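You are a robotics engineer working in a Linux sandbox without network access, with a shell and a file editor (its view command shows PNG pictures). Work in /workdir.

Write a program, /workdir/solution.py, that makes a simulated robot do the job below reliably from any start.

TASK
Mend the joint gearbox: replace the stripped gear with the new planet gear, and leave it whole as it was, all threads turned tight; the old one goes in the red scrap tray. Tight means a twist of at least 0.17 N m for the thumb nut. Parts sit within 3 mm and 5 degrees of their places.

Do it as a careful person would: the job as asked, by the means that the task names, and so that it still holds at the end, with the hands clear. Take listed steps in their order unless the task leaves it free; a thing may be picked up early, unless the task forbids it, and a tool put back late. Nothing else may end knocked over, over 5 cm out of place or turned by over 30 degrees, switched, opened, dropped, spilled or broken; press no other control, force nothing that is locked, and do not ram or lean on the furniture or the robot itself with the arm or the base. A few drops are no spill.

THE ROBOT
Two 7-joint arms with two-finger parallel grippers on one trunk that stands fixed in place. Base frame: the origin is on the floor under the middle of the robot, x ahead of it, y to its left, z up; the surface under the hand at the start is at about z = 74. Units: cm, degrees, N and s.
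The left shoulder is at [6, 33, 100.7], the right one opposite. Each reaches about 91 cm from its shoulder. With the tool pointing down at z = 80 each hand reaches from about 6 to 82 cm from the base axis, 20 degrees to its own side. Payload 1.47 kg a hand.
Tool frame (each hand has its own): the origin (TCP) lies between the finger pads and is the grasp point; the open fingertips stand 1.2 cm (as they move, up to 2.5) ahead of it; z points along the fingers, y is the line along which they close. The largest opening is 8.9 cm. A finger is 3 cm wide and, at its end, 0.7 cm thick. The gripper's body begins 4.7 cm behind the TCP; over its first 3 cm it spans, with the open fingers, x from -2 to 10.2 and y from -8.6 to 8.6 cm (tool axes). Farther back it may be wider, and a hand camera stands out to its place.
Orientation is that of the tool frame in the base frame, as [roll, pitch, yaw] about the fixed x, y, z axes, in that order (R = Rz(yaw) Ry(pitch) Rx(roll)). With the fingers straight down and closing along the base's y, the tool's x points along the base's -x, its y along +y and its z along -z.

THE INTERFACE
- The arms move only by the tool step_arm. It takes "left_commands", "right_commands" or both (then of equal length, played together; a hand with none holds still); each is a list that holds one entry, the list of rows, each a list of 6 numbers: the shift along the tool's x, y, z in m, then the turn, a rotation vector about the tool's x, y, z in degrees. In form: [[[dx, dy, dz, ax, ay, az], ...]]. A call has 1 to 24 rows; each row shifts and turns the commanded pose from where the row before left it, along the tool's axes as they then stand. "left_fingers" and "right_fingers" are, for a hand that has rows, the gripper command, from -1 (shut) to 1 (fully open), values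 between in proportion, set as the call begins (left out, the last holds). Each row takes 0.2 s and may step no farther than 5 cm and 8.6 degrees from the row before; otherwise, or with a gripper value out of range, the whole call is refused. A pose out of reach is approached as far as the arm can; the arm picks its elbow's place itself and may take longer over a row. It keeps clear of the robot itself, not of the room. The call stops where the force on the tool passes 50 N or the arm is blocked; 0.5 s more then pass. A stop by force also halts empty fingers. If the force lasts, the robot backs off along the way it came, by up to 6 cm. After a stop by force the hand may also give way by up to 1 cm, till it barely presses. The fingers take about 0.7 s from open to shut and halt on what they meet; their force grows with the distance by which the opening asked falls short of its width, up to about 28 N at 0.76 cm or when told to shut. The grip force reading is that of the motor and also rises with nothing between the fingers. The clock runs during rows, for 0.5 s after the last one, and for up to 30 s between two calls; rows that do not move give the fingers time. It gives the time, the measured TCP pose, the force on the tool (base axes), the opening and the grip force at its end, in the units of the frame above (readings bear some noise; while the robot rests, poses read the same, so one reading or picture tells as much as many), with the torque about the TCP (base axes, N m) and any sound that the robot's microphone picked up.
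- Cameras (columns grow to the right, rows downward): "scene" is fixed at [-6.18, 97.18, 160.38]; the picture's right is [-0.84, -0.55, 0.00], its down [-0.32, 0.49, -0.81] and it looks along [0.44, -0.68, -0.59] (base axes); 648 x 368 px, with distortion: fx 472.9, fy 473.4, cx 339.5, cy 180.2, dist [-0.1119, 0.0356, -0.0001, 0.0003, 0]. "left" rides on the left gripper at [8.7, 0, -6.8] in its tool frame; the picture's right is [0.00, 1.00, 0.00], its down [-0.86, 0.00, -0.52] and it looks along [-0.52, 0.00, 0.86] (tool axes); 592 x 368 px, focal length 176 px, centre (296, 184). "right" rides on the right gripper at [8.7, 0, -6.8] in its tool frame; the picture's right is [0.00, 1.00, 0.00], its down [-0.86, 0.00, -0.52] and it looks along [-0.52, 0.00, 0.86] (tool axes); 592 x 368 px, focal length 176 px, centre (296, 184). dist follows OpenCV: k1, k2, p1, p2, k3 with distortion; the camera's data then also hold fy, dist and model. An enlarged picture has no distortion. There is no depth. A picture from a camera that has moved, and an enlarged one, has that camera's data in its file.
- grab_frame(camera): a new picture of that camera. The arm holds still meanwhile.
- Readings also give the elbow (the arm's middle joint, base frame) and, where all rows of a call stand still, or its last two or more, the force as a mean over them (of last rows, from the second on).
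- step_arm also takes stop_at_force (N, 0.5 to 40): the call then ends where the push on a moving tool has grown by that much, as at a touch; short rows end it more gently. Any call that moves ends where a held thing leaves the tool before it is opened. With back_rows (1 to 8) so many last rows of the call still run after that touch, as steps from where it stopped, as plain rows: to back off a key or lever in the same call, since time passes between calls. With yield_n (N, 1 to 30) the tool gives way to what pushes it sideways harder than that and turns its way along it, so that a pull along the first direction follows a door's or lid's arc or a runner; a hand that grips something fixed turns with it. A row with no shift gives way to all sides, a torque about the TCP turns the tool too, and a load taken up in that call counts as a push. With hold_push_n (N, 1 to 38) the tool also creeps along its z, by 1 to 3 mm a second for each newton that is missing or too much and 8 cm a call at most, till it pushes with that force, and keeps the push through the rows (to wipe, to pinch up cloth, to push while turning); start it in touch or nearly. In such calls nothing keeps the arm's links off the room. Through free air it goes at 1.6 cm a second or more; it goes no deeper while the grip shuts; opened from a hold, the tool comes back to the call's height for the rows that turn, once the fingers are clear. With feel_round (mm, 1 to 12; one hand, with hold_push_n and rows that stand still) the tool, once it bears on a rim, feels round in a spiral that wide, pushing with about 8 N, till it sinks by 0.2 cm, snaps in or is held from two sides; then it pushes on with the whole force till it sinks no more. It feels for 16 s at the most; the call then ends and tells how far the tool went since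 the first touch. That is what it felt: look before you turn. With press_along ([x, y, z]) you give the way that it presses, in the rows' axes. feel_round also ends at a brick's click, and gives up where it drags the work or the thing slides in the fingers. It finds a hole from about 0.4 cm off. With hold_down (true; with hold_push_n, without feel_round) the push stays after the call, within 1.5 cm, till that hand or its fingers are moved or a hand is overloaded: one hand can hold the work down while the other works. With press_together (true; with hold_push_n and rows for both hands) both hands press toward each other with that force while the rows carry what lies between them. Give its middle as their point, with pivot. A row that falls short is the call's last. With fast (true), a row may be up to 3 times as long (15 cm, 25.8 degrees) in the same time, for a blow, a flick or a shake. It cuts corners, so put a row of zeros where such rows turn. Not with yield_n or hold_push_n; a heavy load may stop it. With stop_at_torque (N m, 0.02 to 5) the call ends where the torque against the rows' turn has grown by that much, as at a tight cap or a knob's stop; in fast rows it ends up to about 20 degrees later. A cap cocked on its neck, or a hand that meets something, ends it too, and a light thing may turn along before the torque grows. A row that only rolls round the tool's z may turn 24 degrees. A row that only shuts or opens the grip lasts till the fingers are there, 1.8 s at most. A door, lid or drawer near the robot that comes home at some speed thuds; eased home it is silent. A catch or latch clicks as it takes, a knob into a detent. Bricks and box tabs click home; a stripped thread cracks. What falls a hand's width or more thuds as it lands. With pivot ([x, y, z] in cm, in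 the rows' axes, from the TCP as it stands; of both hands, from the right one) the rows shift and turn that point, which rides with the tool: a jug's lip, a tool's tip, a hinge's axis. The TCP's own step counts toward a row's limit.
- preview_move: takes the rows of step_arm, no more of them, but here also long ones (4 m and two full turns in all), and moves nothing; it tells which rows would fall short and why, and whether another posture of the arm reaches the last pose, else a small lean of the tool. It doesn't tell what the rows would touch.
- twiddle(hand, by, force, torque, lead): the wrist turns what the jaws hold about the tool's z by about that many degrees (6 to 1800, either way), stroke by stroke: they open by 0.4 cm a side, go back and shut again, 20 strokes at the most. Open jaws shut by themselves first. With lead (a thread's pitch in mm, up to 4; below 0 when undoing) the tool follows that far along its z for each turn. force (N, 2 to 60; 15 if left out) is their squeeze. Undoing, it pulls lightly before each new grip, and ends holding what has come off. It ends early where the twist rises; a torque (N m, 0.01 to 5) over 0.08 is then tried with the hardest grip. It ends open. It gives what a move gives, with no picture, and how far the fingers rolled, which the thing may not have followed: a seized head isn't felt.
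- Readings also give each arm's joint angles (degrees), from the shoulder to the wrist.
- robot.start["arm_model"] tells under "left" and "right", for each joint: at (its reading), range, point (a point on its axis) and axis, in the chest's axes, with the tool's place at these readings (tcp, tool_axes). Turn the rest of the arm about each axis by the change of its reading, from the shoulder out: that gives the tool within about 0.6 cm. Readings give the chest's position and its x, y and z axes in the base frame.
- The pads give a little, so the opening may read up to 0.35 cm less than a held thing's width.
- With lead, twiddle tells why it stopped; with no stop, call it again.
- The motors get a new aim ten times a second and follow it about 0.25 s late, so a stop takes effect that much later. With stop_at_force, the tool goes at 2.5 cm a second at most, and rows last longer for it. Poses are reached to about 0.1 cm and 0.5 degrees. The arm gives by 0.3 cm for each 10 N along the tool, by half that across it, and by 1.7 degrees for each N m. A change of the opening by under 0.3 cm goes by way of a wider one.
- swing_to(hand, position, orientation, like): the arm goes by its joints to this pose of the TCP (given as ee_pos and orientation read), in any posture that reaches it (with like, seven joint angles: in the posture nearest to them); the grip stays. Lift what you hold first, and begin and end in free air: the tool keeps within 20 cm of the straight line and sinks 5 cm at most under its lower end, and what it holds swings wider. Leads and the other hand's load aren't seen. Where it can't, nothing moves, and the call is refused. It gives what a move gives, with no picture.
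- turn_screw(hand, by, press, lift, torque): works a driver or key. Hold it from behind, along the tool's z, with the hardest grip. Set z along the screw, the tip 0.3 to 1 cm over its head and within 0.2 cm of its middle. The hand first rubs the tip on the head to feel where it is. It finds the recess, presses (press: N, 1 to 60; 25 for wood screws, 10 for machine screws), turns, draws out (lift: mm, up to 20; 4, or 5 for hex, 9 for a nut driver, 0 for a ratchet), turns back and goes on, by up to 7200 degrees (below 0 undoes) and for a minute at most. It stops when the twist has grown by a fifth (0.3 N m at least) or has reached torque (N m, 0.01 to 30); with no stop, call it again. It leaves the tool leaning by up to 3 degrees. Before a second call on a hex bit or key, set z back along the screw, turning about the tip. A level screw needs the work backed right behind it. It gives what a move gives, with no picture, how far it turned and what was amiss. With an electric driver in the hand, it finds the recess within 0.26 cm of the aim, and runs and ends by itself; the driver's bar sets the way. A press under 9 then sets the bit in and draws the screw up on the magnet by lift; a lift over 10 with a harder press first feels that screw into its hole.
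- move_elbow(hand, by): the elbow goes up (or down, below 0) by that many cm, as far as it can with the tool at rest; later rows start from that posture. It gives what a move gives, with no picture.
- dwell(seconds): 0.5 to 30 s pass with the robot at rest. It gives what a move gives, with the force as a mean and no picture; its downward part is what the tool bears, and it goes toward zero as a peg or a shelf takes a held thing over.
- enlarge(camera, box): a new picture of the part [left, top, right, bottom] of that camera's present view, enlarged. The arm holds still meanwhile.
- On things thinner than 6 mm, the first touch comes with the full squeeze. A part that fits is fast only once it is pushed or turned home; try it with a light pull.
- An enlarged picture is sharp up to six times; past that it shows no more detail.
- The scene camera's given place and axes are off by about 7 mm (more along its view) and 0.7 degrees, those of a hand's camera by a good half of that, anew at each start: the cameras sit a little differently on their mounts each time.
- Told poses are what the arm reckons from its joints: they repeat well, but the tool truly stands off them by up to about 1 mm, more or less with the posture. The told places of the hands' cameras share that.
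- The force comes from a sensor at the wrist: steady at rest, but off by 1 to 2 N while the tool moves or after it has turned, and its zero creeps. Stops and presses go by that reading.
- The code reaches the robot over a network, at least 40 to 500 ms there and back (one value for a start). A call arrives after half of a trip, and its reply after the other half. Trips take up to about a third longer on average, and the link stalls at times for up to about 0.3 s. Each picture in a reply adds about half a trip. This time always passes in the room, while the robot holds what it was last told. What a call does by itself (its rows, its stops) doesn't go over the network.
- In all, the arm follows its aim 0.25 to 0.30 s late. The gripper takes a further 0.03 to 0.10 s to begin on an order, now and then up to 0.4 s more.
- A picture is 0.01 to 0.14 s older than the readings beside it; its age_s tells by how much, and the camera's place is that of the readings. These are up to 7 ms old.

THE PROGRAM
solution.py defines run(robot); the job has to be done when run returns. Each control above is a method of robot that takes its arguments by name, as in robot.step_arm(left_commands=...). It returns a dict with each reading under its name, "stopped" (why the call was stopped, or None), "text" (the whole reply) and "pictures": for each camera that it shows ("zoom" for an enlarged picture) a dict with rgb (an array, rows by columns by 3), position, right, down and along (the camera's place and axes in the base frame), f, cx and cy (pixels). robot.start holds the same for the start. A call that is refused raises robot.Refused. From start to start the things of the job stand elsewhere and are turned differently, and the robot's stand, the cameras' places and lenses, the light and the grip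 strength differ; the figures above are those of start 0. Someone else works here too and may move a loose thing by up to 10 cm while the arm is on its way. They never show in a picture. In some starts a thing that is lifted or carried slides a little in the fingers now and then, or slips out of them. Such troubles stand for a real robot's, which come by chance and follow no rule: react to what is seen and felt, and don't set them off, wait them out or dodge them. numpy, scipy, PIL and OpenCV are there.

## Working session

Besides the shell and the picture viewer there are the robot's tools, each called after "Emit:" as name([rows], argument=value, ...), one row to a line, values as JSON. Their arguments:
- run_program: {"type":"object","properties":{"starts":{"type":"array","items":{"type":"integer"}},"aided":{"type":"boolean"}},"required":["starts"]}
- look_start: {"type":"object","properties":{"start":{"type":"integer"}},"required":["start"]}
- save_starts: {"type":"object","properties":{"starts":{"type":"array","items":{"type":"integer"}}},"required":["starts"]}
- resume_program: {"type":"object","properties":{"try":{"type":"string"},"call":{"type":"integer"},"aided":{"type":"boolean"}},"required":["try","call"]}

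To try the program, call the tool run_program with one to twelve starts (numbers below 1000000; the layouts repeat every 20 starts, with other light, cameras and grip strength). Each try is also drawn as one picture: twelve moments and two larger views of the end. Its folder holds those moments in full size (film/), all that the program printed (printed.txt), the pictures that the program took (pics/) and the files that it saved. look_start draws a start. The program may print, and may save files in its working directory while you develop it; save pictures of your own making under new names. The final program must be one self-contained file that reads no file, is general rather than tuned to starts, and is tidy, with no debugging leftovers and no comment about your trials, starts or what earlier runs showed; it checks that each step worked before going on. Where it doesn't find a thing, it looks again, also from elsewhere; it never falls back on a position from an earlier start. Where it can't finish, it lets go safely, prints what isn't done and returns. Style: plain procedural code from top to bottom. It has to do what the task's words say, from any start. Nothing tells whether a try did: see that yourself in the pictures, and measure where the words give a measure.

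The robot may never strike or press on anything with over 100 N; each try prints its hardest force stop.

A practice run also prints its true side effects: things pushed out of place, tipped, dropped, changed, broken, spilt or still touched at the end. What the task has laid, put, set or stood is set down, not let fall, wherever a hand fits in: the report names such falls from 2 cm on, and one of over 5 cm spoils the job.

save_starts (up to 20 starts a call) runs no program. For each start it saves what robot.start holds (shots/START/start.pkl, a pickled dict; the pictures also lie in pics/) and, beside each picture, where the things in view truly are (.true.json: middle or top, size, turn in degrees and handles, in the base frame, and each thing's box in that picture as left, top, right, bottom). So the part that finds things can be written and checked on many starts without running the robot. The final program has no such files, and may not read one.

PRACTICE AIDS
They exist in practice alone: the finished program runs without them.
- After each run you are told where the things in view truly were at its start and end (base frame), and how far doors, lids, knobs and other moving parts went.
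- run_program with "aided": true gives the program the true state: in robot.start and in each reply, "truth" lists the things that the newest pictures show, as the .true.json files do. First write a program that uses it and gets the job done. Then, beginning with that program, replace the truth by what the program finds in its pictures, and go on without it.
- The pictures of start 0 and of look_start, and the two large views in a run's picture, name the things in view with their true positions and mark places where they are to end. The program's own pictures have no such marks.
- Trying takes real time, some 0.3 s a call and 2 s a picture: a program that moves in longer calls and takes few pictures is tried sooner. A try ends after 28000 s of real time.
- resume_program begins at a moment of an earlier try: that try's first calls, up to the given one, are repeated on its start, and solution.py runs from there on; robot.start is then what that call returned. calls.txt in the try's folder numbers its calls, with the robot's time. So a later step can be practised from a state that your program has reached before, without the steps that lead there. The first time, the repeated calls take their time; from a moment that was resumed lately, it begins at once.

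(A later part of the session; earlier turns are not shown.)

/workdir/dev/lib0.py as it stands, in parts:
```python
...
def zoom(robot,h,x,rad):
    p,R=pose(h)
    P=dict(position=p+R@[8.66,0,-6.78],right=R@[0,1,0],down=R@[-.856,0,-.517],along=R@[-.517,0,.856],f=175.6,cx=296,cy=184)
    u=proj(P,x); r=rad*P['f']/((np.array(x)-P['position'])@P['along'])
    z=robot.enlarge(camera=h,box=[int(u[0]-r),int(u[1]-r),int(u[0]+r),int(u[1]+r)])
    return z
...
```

Emit:
run_program(starts=[702392,153613,984054,337475,568836,29517,814998,446259])

```text
start 702392: the program ran to its end; ended at 926 s after 451 calls; force stops 0; side effects: none; picture: runs/031_start702392/film.png
truly, at the start (base frame, cm): joint motor middle [44.3, 0.1, 78.2], turned -90.0 degrees; ring gear middle [44.3, 0.1, 78.9], turned 0.0 degrees; sun gear middle [44.3, 0.1, 79.6], turned -90.0 degrees; planet gear middle [48.4, 0.1, 79.6], turned 0.0 degrees; planet gear middle [62.1, -14.4, 75.3], turned -114.0 degrees; planet gear middle [42.3, -3.4, 79.6], turned -120.0 degrees; keeper plate middle [45.4, 0.1, 81.9], turned -90.0 degrees; thumb nut middle [48.4, 0.1, 82.4], turned -90.0 degrees; thumb nut middle [42.3, 3.6, 82.4], turned -90.0 degrees; thumb nut middle [42.3, -3.4, 82.4], turned -90.0 degrees; stripped gear middle [42.3, 3.5, 79.6], turned 120.0 degrees; red scrap tray top [62.4, 14.1, 74.4], turned -168.0 degrees; red plug middle [43.2, -26.9, 74.7], turned 0.0 degrees; black plug middle [37.0, -26.9, 74.6], turned 0.0 degrees; orange plug middle [49.4, -26.9, 74.7], turned 0.0 degrees; scrap tray middle [62.4, 14.1, 75.5], turned -168.0 degrees
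truly, at the end (base frame, cm): joint motor middle [44.3, 0.1, 78.2], turned -90.0 degrees; ring gear middle [44.3, 0.1, 78.9], turned 0.0 degrees; sun gear middle [44.3, 0.1, 79.6], turned -90.0 degrees; planet gear middle [48.4, 0.1, 79.6], turned 0.0 degrees; planet gear middle [42.3, 3.6, 79.6], turned -119.0 degrees; planet gear middle [42.3, -3.4, 79.6], turned -120.0 degrees; keeper plate middle [45.4, 0.1, 81.9], turned -90.0 degrees; thumb nut middle [48.4, 0.1, 82.5], turned -133.0 degrees; thumb nut middle [42.3, 3.6, 82.4], turned 137.0 degrees; thumb nut middle [42.3, -3.4, 82.5], turned -110.0 degrees; stripped gear middle [62.4, 14.1, 75.7], turned 120.0 degrees; red scrap tray top [62.4, 14.1, 74.4], turned -168.0 degrees; black plug middle [37.0, -26.9, 74.6], turned 0.0 degrees; red plug middle [43.2, -26.9, 74.7], turned 0.0 degrees; orange plug middle [49.4, -26.9, 74.7], turned 0.0 degrees
The gearbox is mended.

start 153613: the program ran to its end; ended at 1035 s after 451 calls; force stops 0; side effects: none; picture: runs/031_start153613/film.png
truly, at the start (base frame, cm): joint motor middle [44.8, -11.0, 78.2], turned -63.0 degrees; ring gear middle [44.8, -11.0, 78.9], turned 27.0 degrees; sun gear middle [44.8, -11.0, 79.6], turned -63.0 degrees; planet gear middle [48.4, -9.1, 79.6], turned 27.0 degrees; planet gear middle [61.2, -0.2, 75.3], turned -68.0 degrees; planet gear middle [44.6, -15.1, 79.6], turned -93.0 degrees; keeper plate middle [45.7, -10.5, 81.9], turned -63.0 degrees; thumb nut middle [48.4, -9.1, 82.4], turned -63.0 degrees; thumb nut middle [41.4, -8.8, 82.4], turned -63.0 degrees; thumb nut middle [44.6, -15.0, 82.4], turned -63.0 degrees; stripped gear middle [41.4, -8.9, 79.6], turned 147.0 degrees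; red scrap tray top [56.5, 10.5, 74.4], turned -90.0 degrees; scrap tray middle [56.5, 10.5, 75.5], turned -90.0 degrees; black plug middle [37.0, -41.9, 74.6], turned 0.0 degrees; red plug middle [43.2, -41.9, 74.7], turned 0.0 degrees
truly, at the end (base frame, cm): joint motor middle [44.7, -11.1, 78.2], turned -63.0 degrees; ring gear middle [44.7, -11.0, 78.9], turned 27.0 degrees; sun gear middle [44.7, -11.0, 79.6], turned -63.0 degrees; planet gear middle [48.3, -9.2, 79.6], turned 27.0 degrees; planet gear middle [41.4, -8.9, 79.6], turned -69.0 degrees; planet gear middle [44.5, -15.1, 79.6], turned -93.0 degrees; keeper plate middle [45.6, -10.6, 81.9], turned -63.0 degrees; thumb nut middle [48.3, -9.2, 82.5], turned 22.0 degrees; thumb nut middle [41.3, -8.9, 82.5], turned -100.0 degrees; thumb nut middle [44.5, -15.1, 82.4], turned -62.0 degrees; stripped gear middle [56.5, 10.4, 75.7], turned 178.0 degrees; red scrap tray top [56.5, 10.5, 74.4], turned -90.0 degrees; black plug middle [37.0, -41.9, 74.6], turned 0.0 degrees; red plug middle [43.2, -41.9, 74.7], turned 0.0 degrees; orange plug middle [49.4, -41.9, 74.7], turned 0.0 degrees
The gearbox is mended.

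start 984054: the program ran to its end; ended at 918 s after 432 calls; force stops 0; side effects: none; picture: runs/031_start984054/film.png
truly, at the start (base frame, cm): joint motor middle [32.7, -17.7, 78.2], turned -78.0 degrees; ring gear middle [32.7, -17.7, 78.9], turned 12.0 degrees; sun gear middle [32.7, -17.7, 79.6], turned -78.0 degrees; planet gear middle [36.6, -16.8, 79.6], turned 12.0 degrees; planet gear middle [54.1, -23.9, 75.3], turned -122.0 degrees; planet gear middle [31.4, -21.6, 79.6], turned -108.0 degrees; keeper plate middle [33.7, -17.5, 81.9], turned -78.0 degrees; thumb nut middle [36.6, -16.8, 82.4], turned -78.0 degrees; thumb nut middle [29.9, -14.7, 82.4], turned -78.0 degrees; thumb nut middle [31.5, -21.6, 82.4], turned -78.0 degrees; stripped gear middle [30.0, -14.8, 79.6], turned 132.0 degrees; red scrap tray top [50.9, -3.9, 74.4], turned 83.0 degrees; orange plug middle [39.4, -36.9, 74.7], turned 0.0 degrees; red plug middle [33.2, -36.9, 74.7], turned 0.0 degrees; black plug middle [27.0, -36.9, 74.6], turned 0.0 degrees; scrap tray middle [50.9, -3.9, 75.5], turned 83.0 degrees
truly, at the end (base frame, cm): joint motor middle [32.6, -17.8, 78.2], turned -77.0 degrees; ring gear middle [32.6, -17.8, 78.9], turned 13.0 degrees; sun gear middle [32.6, -17.8, 79.6], turned -77.0 degrees; planet gear middle [36.6, -16.9, 79.6], turned 13.0 degrees; planet gear middle [29.9, -14.8, 79.6], turned -108.0 degrees; planet gear middle [31.4, -21.6, 79.6], turned -107.0 degrees; keeper plate middle [33.7, -17.5, 81.9], turned -77.0 degrees; thumb nut middle [36.6, -16.9, 82.4], turned 173.0 degrees; thumb nut middle [29.9, -14.8, 82.4], turned 138.0 degrees; thumb nut middle [31.4, -21.6, 82.4], turned 175.0 degrees; stripped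 gear middle [50.9, -3.8, 75.7], turned 133.0 degrees; red scrap tray top [50.9, -3.9, 74.4], turned 83.0 degrees; red plug middle [33.2, -36.9, 74.7], turned 0.0 degrees; black plug middle [27.0, -36.9, 74.6], turned 0.0 degrees; orange plug middle [39.4, -36.9, 74.7], turned 0.0 degrees
The gearbox is mended.

start 337475: the program ran to its end; ended at 964 s after 433 calls; force stops 0; side effects: none; picture: runs/031_start337475/film.png
truly, at the start (base frame, cm): joint motor middle [55.7, 6.1, 78.2], turned -97.0 degrees; ring gear middle [55.7, 6.1, 78.9], turned -7.0 degrees; sun gear middle [55.7, 6.1, 79.6], turned -97.0 degrees; planet gear middle [59.7, 5.6, 79.6], turned -7.0 degrees; planet gear middle [51.6, -8.2, 75.3], turned 8.0 degrees; planet gear middle [53.3, 2.8, 79.6], turned -127.0 degrees; keeper plate middle [56.7, 5.9, 81.9], turned -97.0 degrees; thumb nut middle [59.7, 5.6, 82.4], turned -97.0 degrees; thumb nut middle [54.1, 9.8, 82.4], turned -97.0 degrees; thumb nut middle [53.3, 2.8, 82.4], turned -97.0 degrees; stripped gear middle [54.1, 9.7, 79.6], turned 113.0 degrees; red scrap tray top [51.5, 25.5, 74.4], turned -90.0 degrees; scrap tray middle [51.5, 25.5, 75.5], turned -90.0 degrees; orange plug middle [44.4, -26.9, 74.7], turned 0.0 degrees; red plug middle [38.2, -26.9, 74.7], turned 0.0 degrees; black plug middle [32.0, -26.9, 74.6], turned 0.0 degrees
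truly, at the end (base frame, cm): joint motor middle [55.7, 6.1, 78.2], turned -97.0 degrees; ring gear middle [55.7, 6.1, 78.9], turned -7.0 degrees; sun gear middle [55.7, 6.1, 79.6], turned -97.0 degrees; planet gear middle [59.7, 5.6, 79.6], turned -7.0 degrees; planet gear middle [54.1, 9.8, 79.6], turned 41.0 degrees; planet gear middle [53.2, 2.8, 79.6], turned -127.0 degrees; keeper plate middle [56.7, 6.0, 81.9], turned -97.0 degrees; thumb nut middle [59.7, 5.6, 82.4], turned -59.0 degrees; thumb nut middle [54.1, 9.8, 82.4], turned 15.0 degrees; thumb nut middle [53.2, 2.9, 82.4], turned -71.0 degrees; stripped gear middle [51.4, 25.5, 75.7], turned 143.0 degrees; red scrap tray top [51.5, 25.5, 74.4], turned -90.0 degrees; black plug middle [32.0, -26.9, 74.6], turned 0.0 degrees; red plug middle [38.2, -26.9, 74.7], turned 0.0 degrees; orange plug middle [44.4, -26.9, 74.7], turned 0.0 degrees
The gearbox is mended.

start 568836: the program ran to its end; ended at 1017 s after 456 calls; force stops 0; side effects: none; picture: runs/031_start568836/film.png
truly, at the start (base frame, cm): joint motor middle [42.0, 2.5, 78.2], turned -107.0 degrees; ring gear middle [42.0, 2.5, 78.9], turned -17.0 degrees; sun gear middle [42.0, 2.5, 79.6], turned -107.0 degrees; planet gear middle [45.9, 1.3, 79.6], turned -17.0 degrees; planet gear middle [44.5, -17.8, 75.3], turned -169.0 degrees; planet gear middle [39.1, -0.3, 79.6], turned -137.0 degrees; keeper plate middle [43.0, 2.2, 81.9], turned -107.0 degrees; thumb nut middle [45.9, 1.3, 82.4], turned -107.0 degrees; thumb nut middle [41.1, 6.4, 82.4], turned -107.0 degrees; thumb nut middle [39.1, -0.3, 82.4], turned -107.0 degrees; stripped gear middle [41.1, 6.4, 79.6], turned 103.0 degrees; red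 scrap tray top [51.5, 25.5, 74.4], turned -90.0 degrees; scrap tray middle [51.5, 25.5, 75.5], turned -90.0 degrees; red plug middle [38.2, -26.9, 74.7], turned 0.0 degrees; orange plug middle [44.4, -26.9, 74.7], turned 0.0 degrees; black plug middle [32.0, -26.9, 74.6], turned 0.0 degrees
truly, at the end (base frame, cm): joint motor middle [42.0, 2.5, 78.2], turned -107.0 degrees; ring gear middle [42.0, 2.5, 78.9], turned -17.0 degrees; sun gear middle [42.0, 2.4, 79.6], turned -107.0 degrees; planet gear middle [45.9, 1.3, 79.6], turned -17.0 degrees; planet gear middle [41.1, 6.4, 79.6], turned -137.0 degrees; planet gear middle [39.1, -0.3, 79.6], turned -137.0 degrees; keeper plate middle [43.1, 2.1, 81.9], turned -107.0 degrees; thumb nut middle [45.9, 1.3, 82.5], turned 77.0 degrees; thumb nut middle [41.1, 6.4, 82.5], turned -148.0 degrees; thumb nut middle [39.1, -0.3, 82.5], turned -138.0 degrees; stripped gear middle [51.5, 25.5, 75.7], turned 133.0 degrees; red scrap tray top [51.5, 25.5, 74.4], turned -90.0 degrees; black plug middle [32.0, -26.9, 74.6], turned 0.0 degrees; red plug middle [38.2, -26.9, 74.7], turned 0.0 degrees; orange plug middle [44.4, -26.9, 74.7], turned 0.0 degrees
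The gearbox is mended.

start 29517: the program ran to its end; ended at 1103 s after 496 calls; force stops 0; side effects: none; picture: runs/031_start29517/film.png
truly, at the start (base frame, cm): joint motor middle [30.8, -6.1, 78.2], turned -94.0 degrees; ring gear middle [30.8, -6.1, 78.9], turned -4.0 degrees; sun gear middle [30.8, -6.1, 79.6], turned -94.0 degrees; planet gear middle [34.9, -6.4, 79.6], turned -4.0 degrees; planet gear middle [54.1, -10.7, 75.3], turned 118.0 degrees; planet gear middle [28.6, -9.5, 79.6], turned -124.0 degrees; keeper plate middle [31.9, -6.2, 81.9], turned -94.0 degrees; thumb nut middle [34.9, -6.4, 82.4], turned -94.0 degrees; thumb nut middle [29.0, -2.5, 82.4], turned -94.0 degrees; thumb nut middle [28.6, -9.5, 82.4], turned -94.0 degrees; stripped gear middle [29.1, -2.6, 79.6], turned 116.0 degrees; red scrap tray top [51.7, 7.3, 74.4], turned -145.0 degrees; scrap tray middle [51.7, 7.3, 75.5], turned -145.0 degrees; orange plug middle [39.4, -31.9, 74.7], turned 0.0 degrees; red plug middle [33.2, -31.9, 74.7], turned 0.0 degrees; black plug middle [27.0, -31.9, 74.6], turned 0.0 degrees
truly, at the end (base frame, cm): joint motor middle [30.8, -6.2, 78.2], turned -94.0 degrees; ring gear middle [30.8, -6.2, 78.9], turned -4.0 degrees; sun gear middle [30.8, -6.2, 79.6], turned -94.0 degrees; planet gear middle [34.9, -6.4, 79.6], turned -4.0 degrees; planet gear middle [29.0, -2.5, 79.6], turned 164.0 degrees; planet gear middle [28.5, -9.5, 79.6], turned -124.0 degrees; keeper plate middle [31.9, -6.2, 81.9], turned -94.0 degrees; thumb nut middle [34.8, -6.4, 82.5], turned 165.0 degrees; thumb nut middle [29.0, -2.5, 82.5], turned -106.0 degrees; thumb nut middle [28.5, -9.5, 82.5], turned -59.0 degrees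; stripped gear middle [51.7, 7.3, 75.7], turned 117.0 degrees; red scrap tray top [51.7, 7.3, 74.4], turned -145.0 degrees; red plug middle [33.2, -31.9, 74.7], turned 0.0 degrees; black plug middle [27.0, -31.9, 74.6], turned 0.0 degrees; orange plug middle [39.4, -31.9, 74.7], turned 0.0 degrees
Trying to take off the first thumb nut: the first thumb nut slipped out of the fingers.
Trying to put on the keeper plate: the fingers did not close on the keeper plate.
Trying to put on the keeper plate: the keeper plate slipped out of the fingers.
The gearbox is mended.

start 814998: the program ran to its end; ended at 1049 s after 479 calls; force stops 0; side effects: none; picture: runs/031_start814998/film.png
truly, at the start (base frame, cm): joint motor middle [53.8, -6.7, 78.2], turned -99.0 degrees; ring gear middle [53.8, -6.7, 78.9], turned -9.0 degrees; sun gear middle [53.8, -6.7, 79.6], turned -99.0 degrees; planet gear middle [57.9, -7.3, 79.6], turned -9.0 degrees; planet gear middle [53.5, -25.8, 75.3], turned -63.0 degrees; planet gear middle [51.3, -9.9, 79.6], turned -129.0 degrees; keeper plate middle [54.9, -6.8, 81.9], turned -99.0 degrees; thumb nut middle [57.8, -7.3, 82.4], turned -99.0 degrees; thumb nut middle [52.4, -2.9, 82.4], turned -99.0 degrees; thumb nut middle [51.3, -9.9, 82.4], turned -99.0 degrees; stripped gear middle [52.4, -3.0, 79.6], turned 111.0 degrees; red scrap tray top [56.5, 10.5, 74.4], turned -90.0 degrees; scrap tray middle [56.5, 10.5, 75.5], turned -90.0 degrees; black plug middle [37.0, -41.9, 74.6], turned 0.0 degrees; red plug middle [43.2, -41.9, 74.7], turned 0.0 degrees
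truly, at the end (base frame, cm): joint motor middle [53.8, -6.7, 78.2], turned -99.0 degrees; ring gear middle [53.8, -6.7, 78.9], turned -9.0 degrees; sun gear middle [53.8, -6.7, 79.6], turned -99.0 degrees; planet gear middle [57.8, -7.3, 79.6], turned -9.0 degrees; planet gear middle [52.4, -2.9, 79.6], turned -33.0 degrees; planet gear middle [51.3, -9.9, 79.6], turned -129.0 degrees; keeper plate middle [54.9, -6.9, 81.9], turned -99.0 degrees; thumb nut middle [57.8, -7.3, 82.5], turned -9.0 degrees; thumb nut middle [52.3, -2.9, 82.5], turned -134.0 degrees; thumb nut middle [51.3, -9.8, 82.5], turned -121.0 degrees; stripped gear middle [56.5, 10.4, 75.7], turned 111.0 degrees; red scrap tray top [56.5, 10.5, 74.4], turned -90.0 degrees; black plug middle [37.0, -41.9, 74.6], turned 0.0 degrees; red plug middle [43.2, -41.9, 74.7], turned 0.0 degrees; orange plug middle [49.4, -41.9, 74.7], turned 0.0 degrees
Trying to put on the new gear: the fingers met something on their way to the new gear.
The gearbox is mended.

start 446259: the program ran to its end; ended at 988 s after 442 calls; force stops 0; side effects: none; picture: runs/031_start446259/film.png
truly, at the start (base frame, cm): joint motor middle [42.8, -13.3, 78.2], turned -86.0 degrees; ring gear middle [42.8, -13.3, 78.9], turned 4.0 degrees; sun gear middle [42.8, -13.3, 79.6], turned -86.0 degrees; planet gear middle [46.9, -13.1, 79.6], turned 4.0 degrees; planet gear middle [58.7, -22.4, 75.3], turned 160.0 degrees; planet gear middle [41.0, -17.0, 79.6], turned -116.0 degrees; keeper plate middle [43.9, -13.3, 81.9], turned -86.0 degrees; thumb nut middle [46.9, -13.1, 82.4], turned -86.0 degrees; thumb nut middle [40.6, -10.0, 82.4], turned -86.0 degrees; thumb nut middle [41.0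, -17.0, 82.4], turned -86.0 degrees; stripped gear middle [40.6, -10.0, 79.6], turned 124.0 degrees; red scrap tray top [62.7, -4.5, 74.4], turned -28.0 degrees; black plug middle [37.0, -41.9, 74.6], turned 0.0 degrees; red plug middle [43.2, -41.9, 74.7], turned 0.0 degrees; orange plug middle [49.4, -41.9, 74.7], turned 0.0 degrees; scrap tray middle [62.7, -4.5, 75.5], turned -28.0 degrees
truly, at the end (base frame, cm): joint motor middle [42.8, -13.3, 78.2], turned -86.0 degrees; ring gear middle [42.8, -13.3, 78.9], turned 4.0 degrees; sun gear middle [42.8, -13.3, 79.6], turned -86.0 degrees; planet gear middle [46.8, -13.1, 79.6], turned 4.0 degrees; planet gear middle [40.5, -9.9, 79.6], turned 172.0 degrees; planet gear middle [41.0, -17.0, 79.6], turned -116.0 degrees; keeper plate middle [43.8, -13.2, 81.9], turned -86.0 degrees; thumb nut middle [46.8, -13.1, 82.5], turned -128.0 degrees; thumb nut middle [40.5, -10.0, 82.5], turned -16.0 degrees; thumb nut middle [41.0, -17.0, 82.5], turned -26.0 degrees; stripped gear middle [62.7, -4.4, 75.7], turned 94.0 degrees; red scrap tray top [62.7, -4.5, 74.4], turned -28.0 degrees; black plug middle [37.0, -41.9, 74.6], turned 0.0 degrees; red plug middle [43.2, -41.9, 74.7], turned 0.0 degrees; orange plug middle [49.4, -41.9, 74.7], turned 0.0 degrees
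Trying to put on the first thumb nut: the fingers did not close on the first thumb nut.
The gearbox is mended.
```

```bash
cd /workdir/runs/030_start278530; cmp ../../solution.py ../../dev/main.py && echo same; python3 - <<'E'
import cv2,glob,numpy as np
f=sorted(glob.glob('pics/*zoom.png'))
ims=[]
for p in f[-36:]:
    im=cv2.resize(cv2.imread(p),(222,138)); cv2.putText(im,p[5:-9],(3,14),0,.5,(0,255,0),1); ims.append(im)
cv2.imwrite('/workdir/dev/o.png',np.vstack([np.hstack(ims[i:i+6]) for i in range(0,len(ims),6)]))
E
```

```text
same
```

View /workdir/dev/o.png

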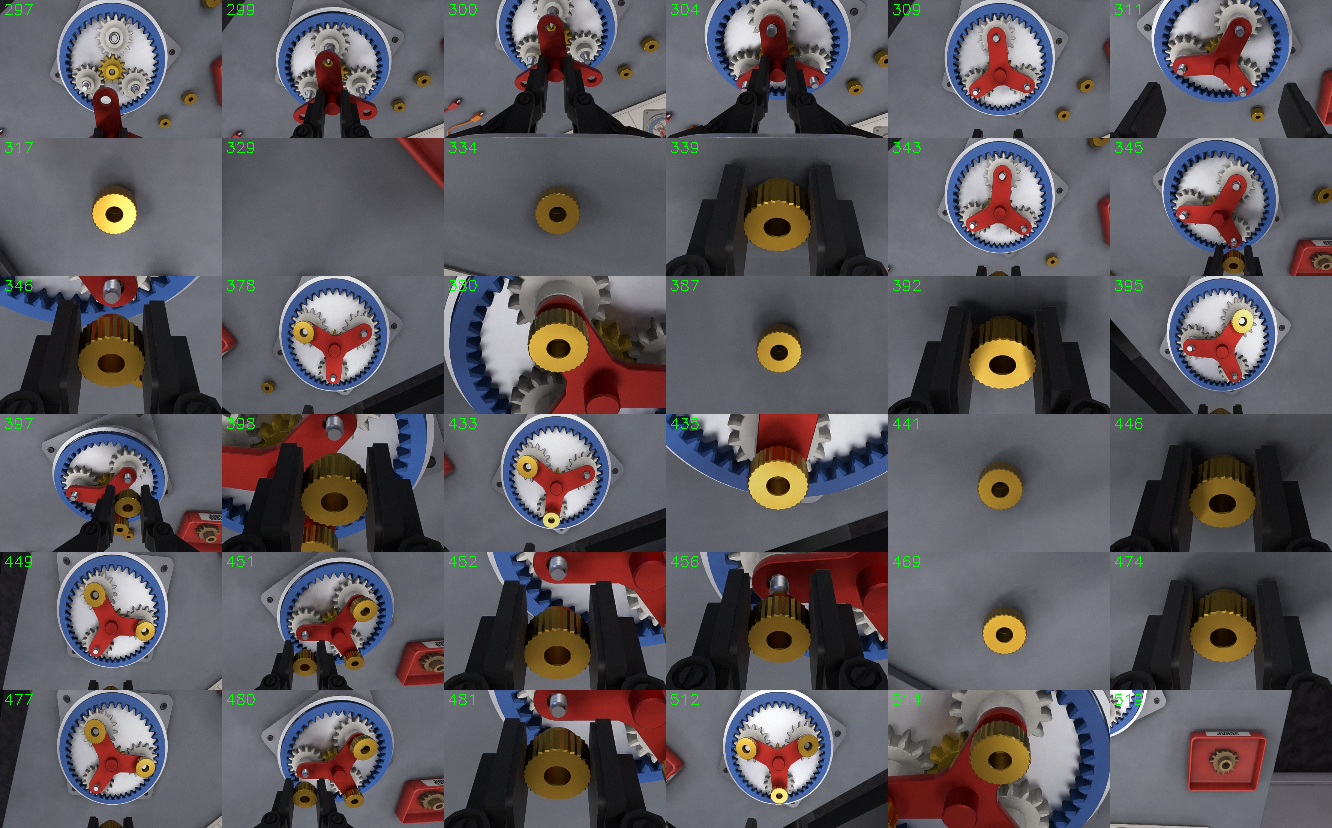

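```bash
cd /workdir; for d in runs/03[01]_*; do cmp -s solution.py $d/solution.py || echo "differs $d"; done; ls -d runs/03[01]_* | wc -l; grep -l "The gearbox is mended" runs/03[01]_*/printed.txt | wc -l; grep -v "is mended" runs/03[01]_*/printed.txt | sed 's/runs.//; s/.printed.txt//'; grep -nE "truth|pickle|open\(|imwrite|harness|sleep" solution.py; awk 'length>120' solution.py; wc -l solution.py
```

```text
20
20
030_start164448:Trying to take off the second thumb nut: the second thumb nut slipped out of the fingers.
030_start278530:Trying to put on the first thumb nut: the fingers did not close on the first thumb nut.
030_start278530:Trying to put on the third thumb nut: the third thumb nut did not meet its stud.
030_start503244:Trying to put on the first thumb nut: the fingers did not close on the first thumb nut.
030_start629089:Trying to put on the keeper plate: the keeper plate slipped out of the fingers.
031_start29517:Trying to take off the first thumb nut: the first thumb nut slipped out of the fingers.
031_start29517:Trying to put on the keeper plate: the fingers did not close on the keeper plate.
031_start29517:Trying to put on the keeper plate: the keeper plate slipped out of the fingers.
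031_start446259:Trying to put on the first thumb nut: the fingers did not close on the first thumb nut.
031_start814998:Trying to put on the new gear: the fingers met something on their way to the new gear.
1418 solution.py
```

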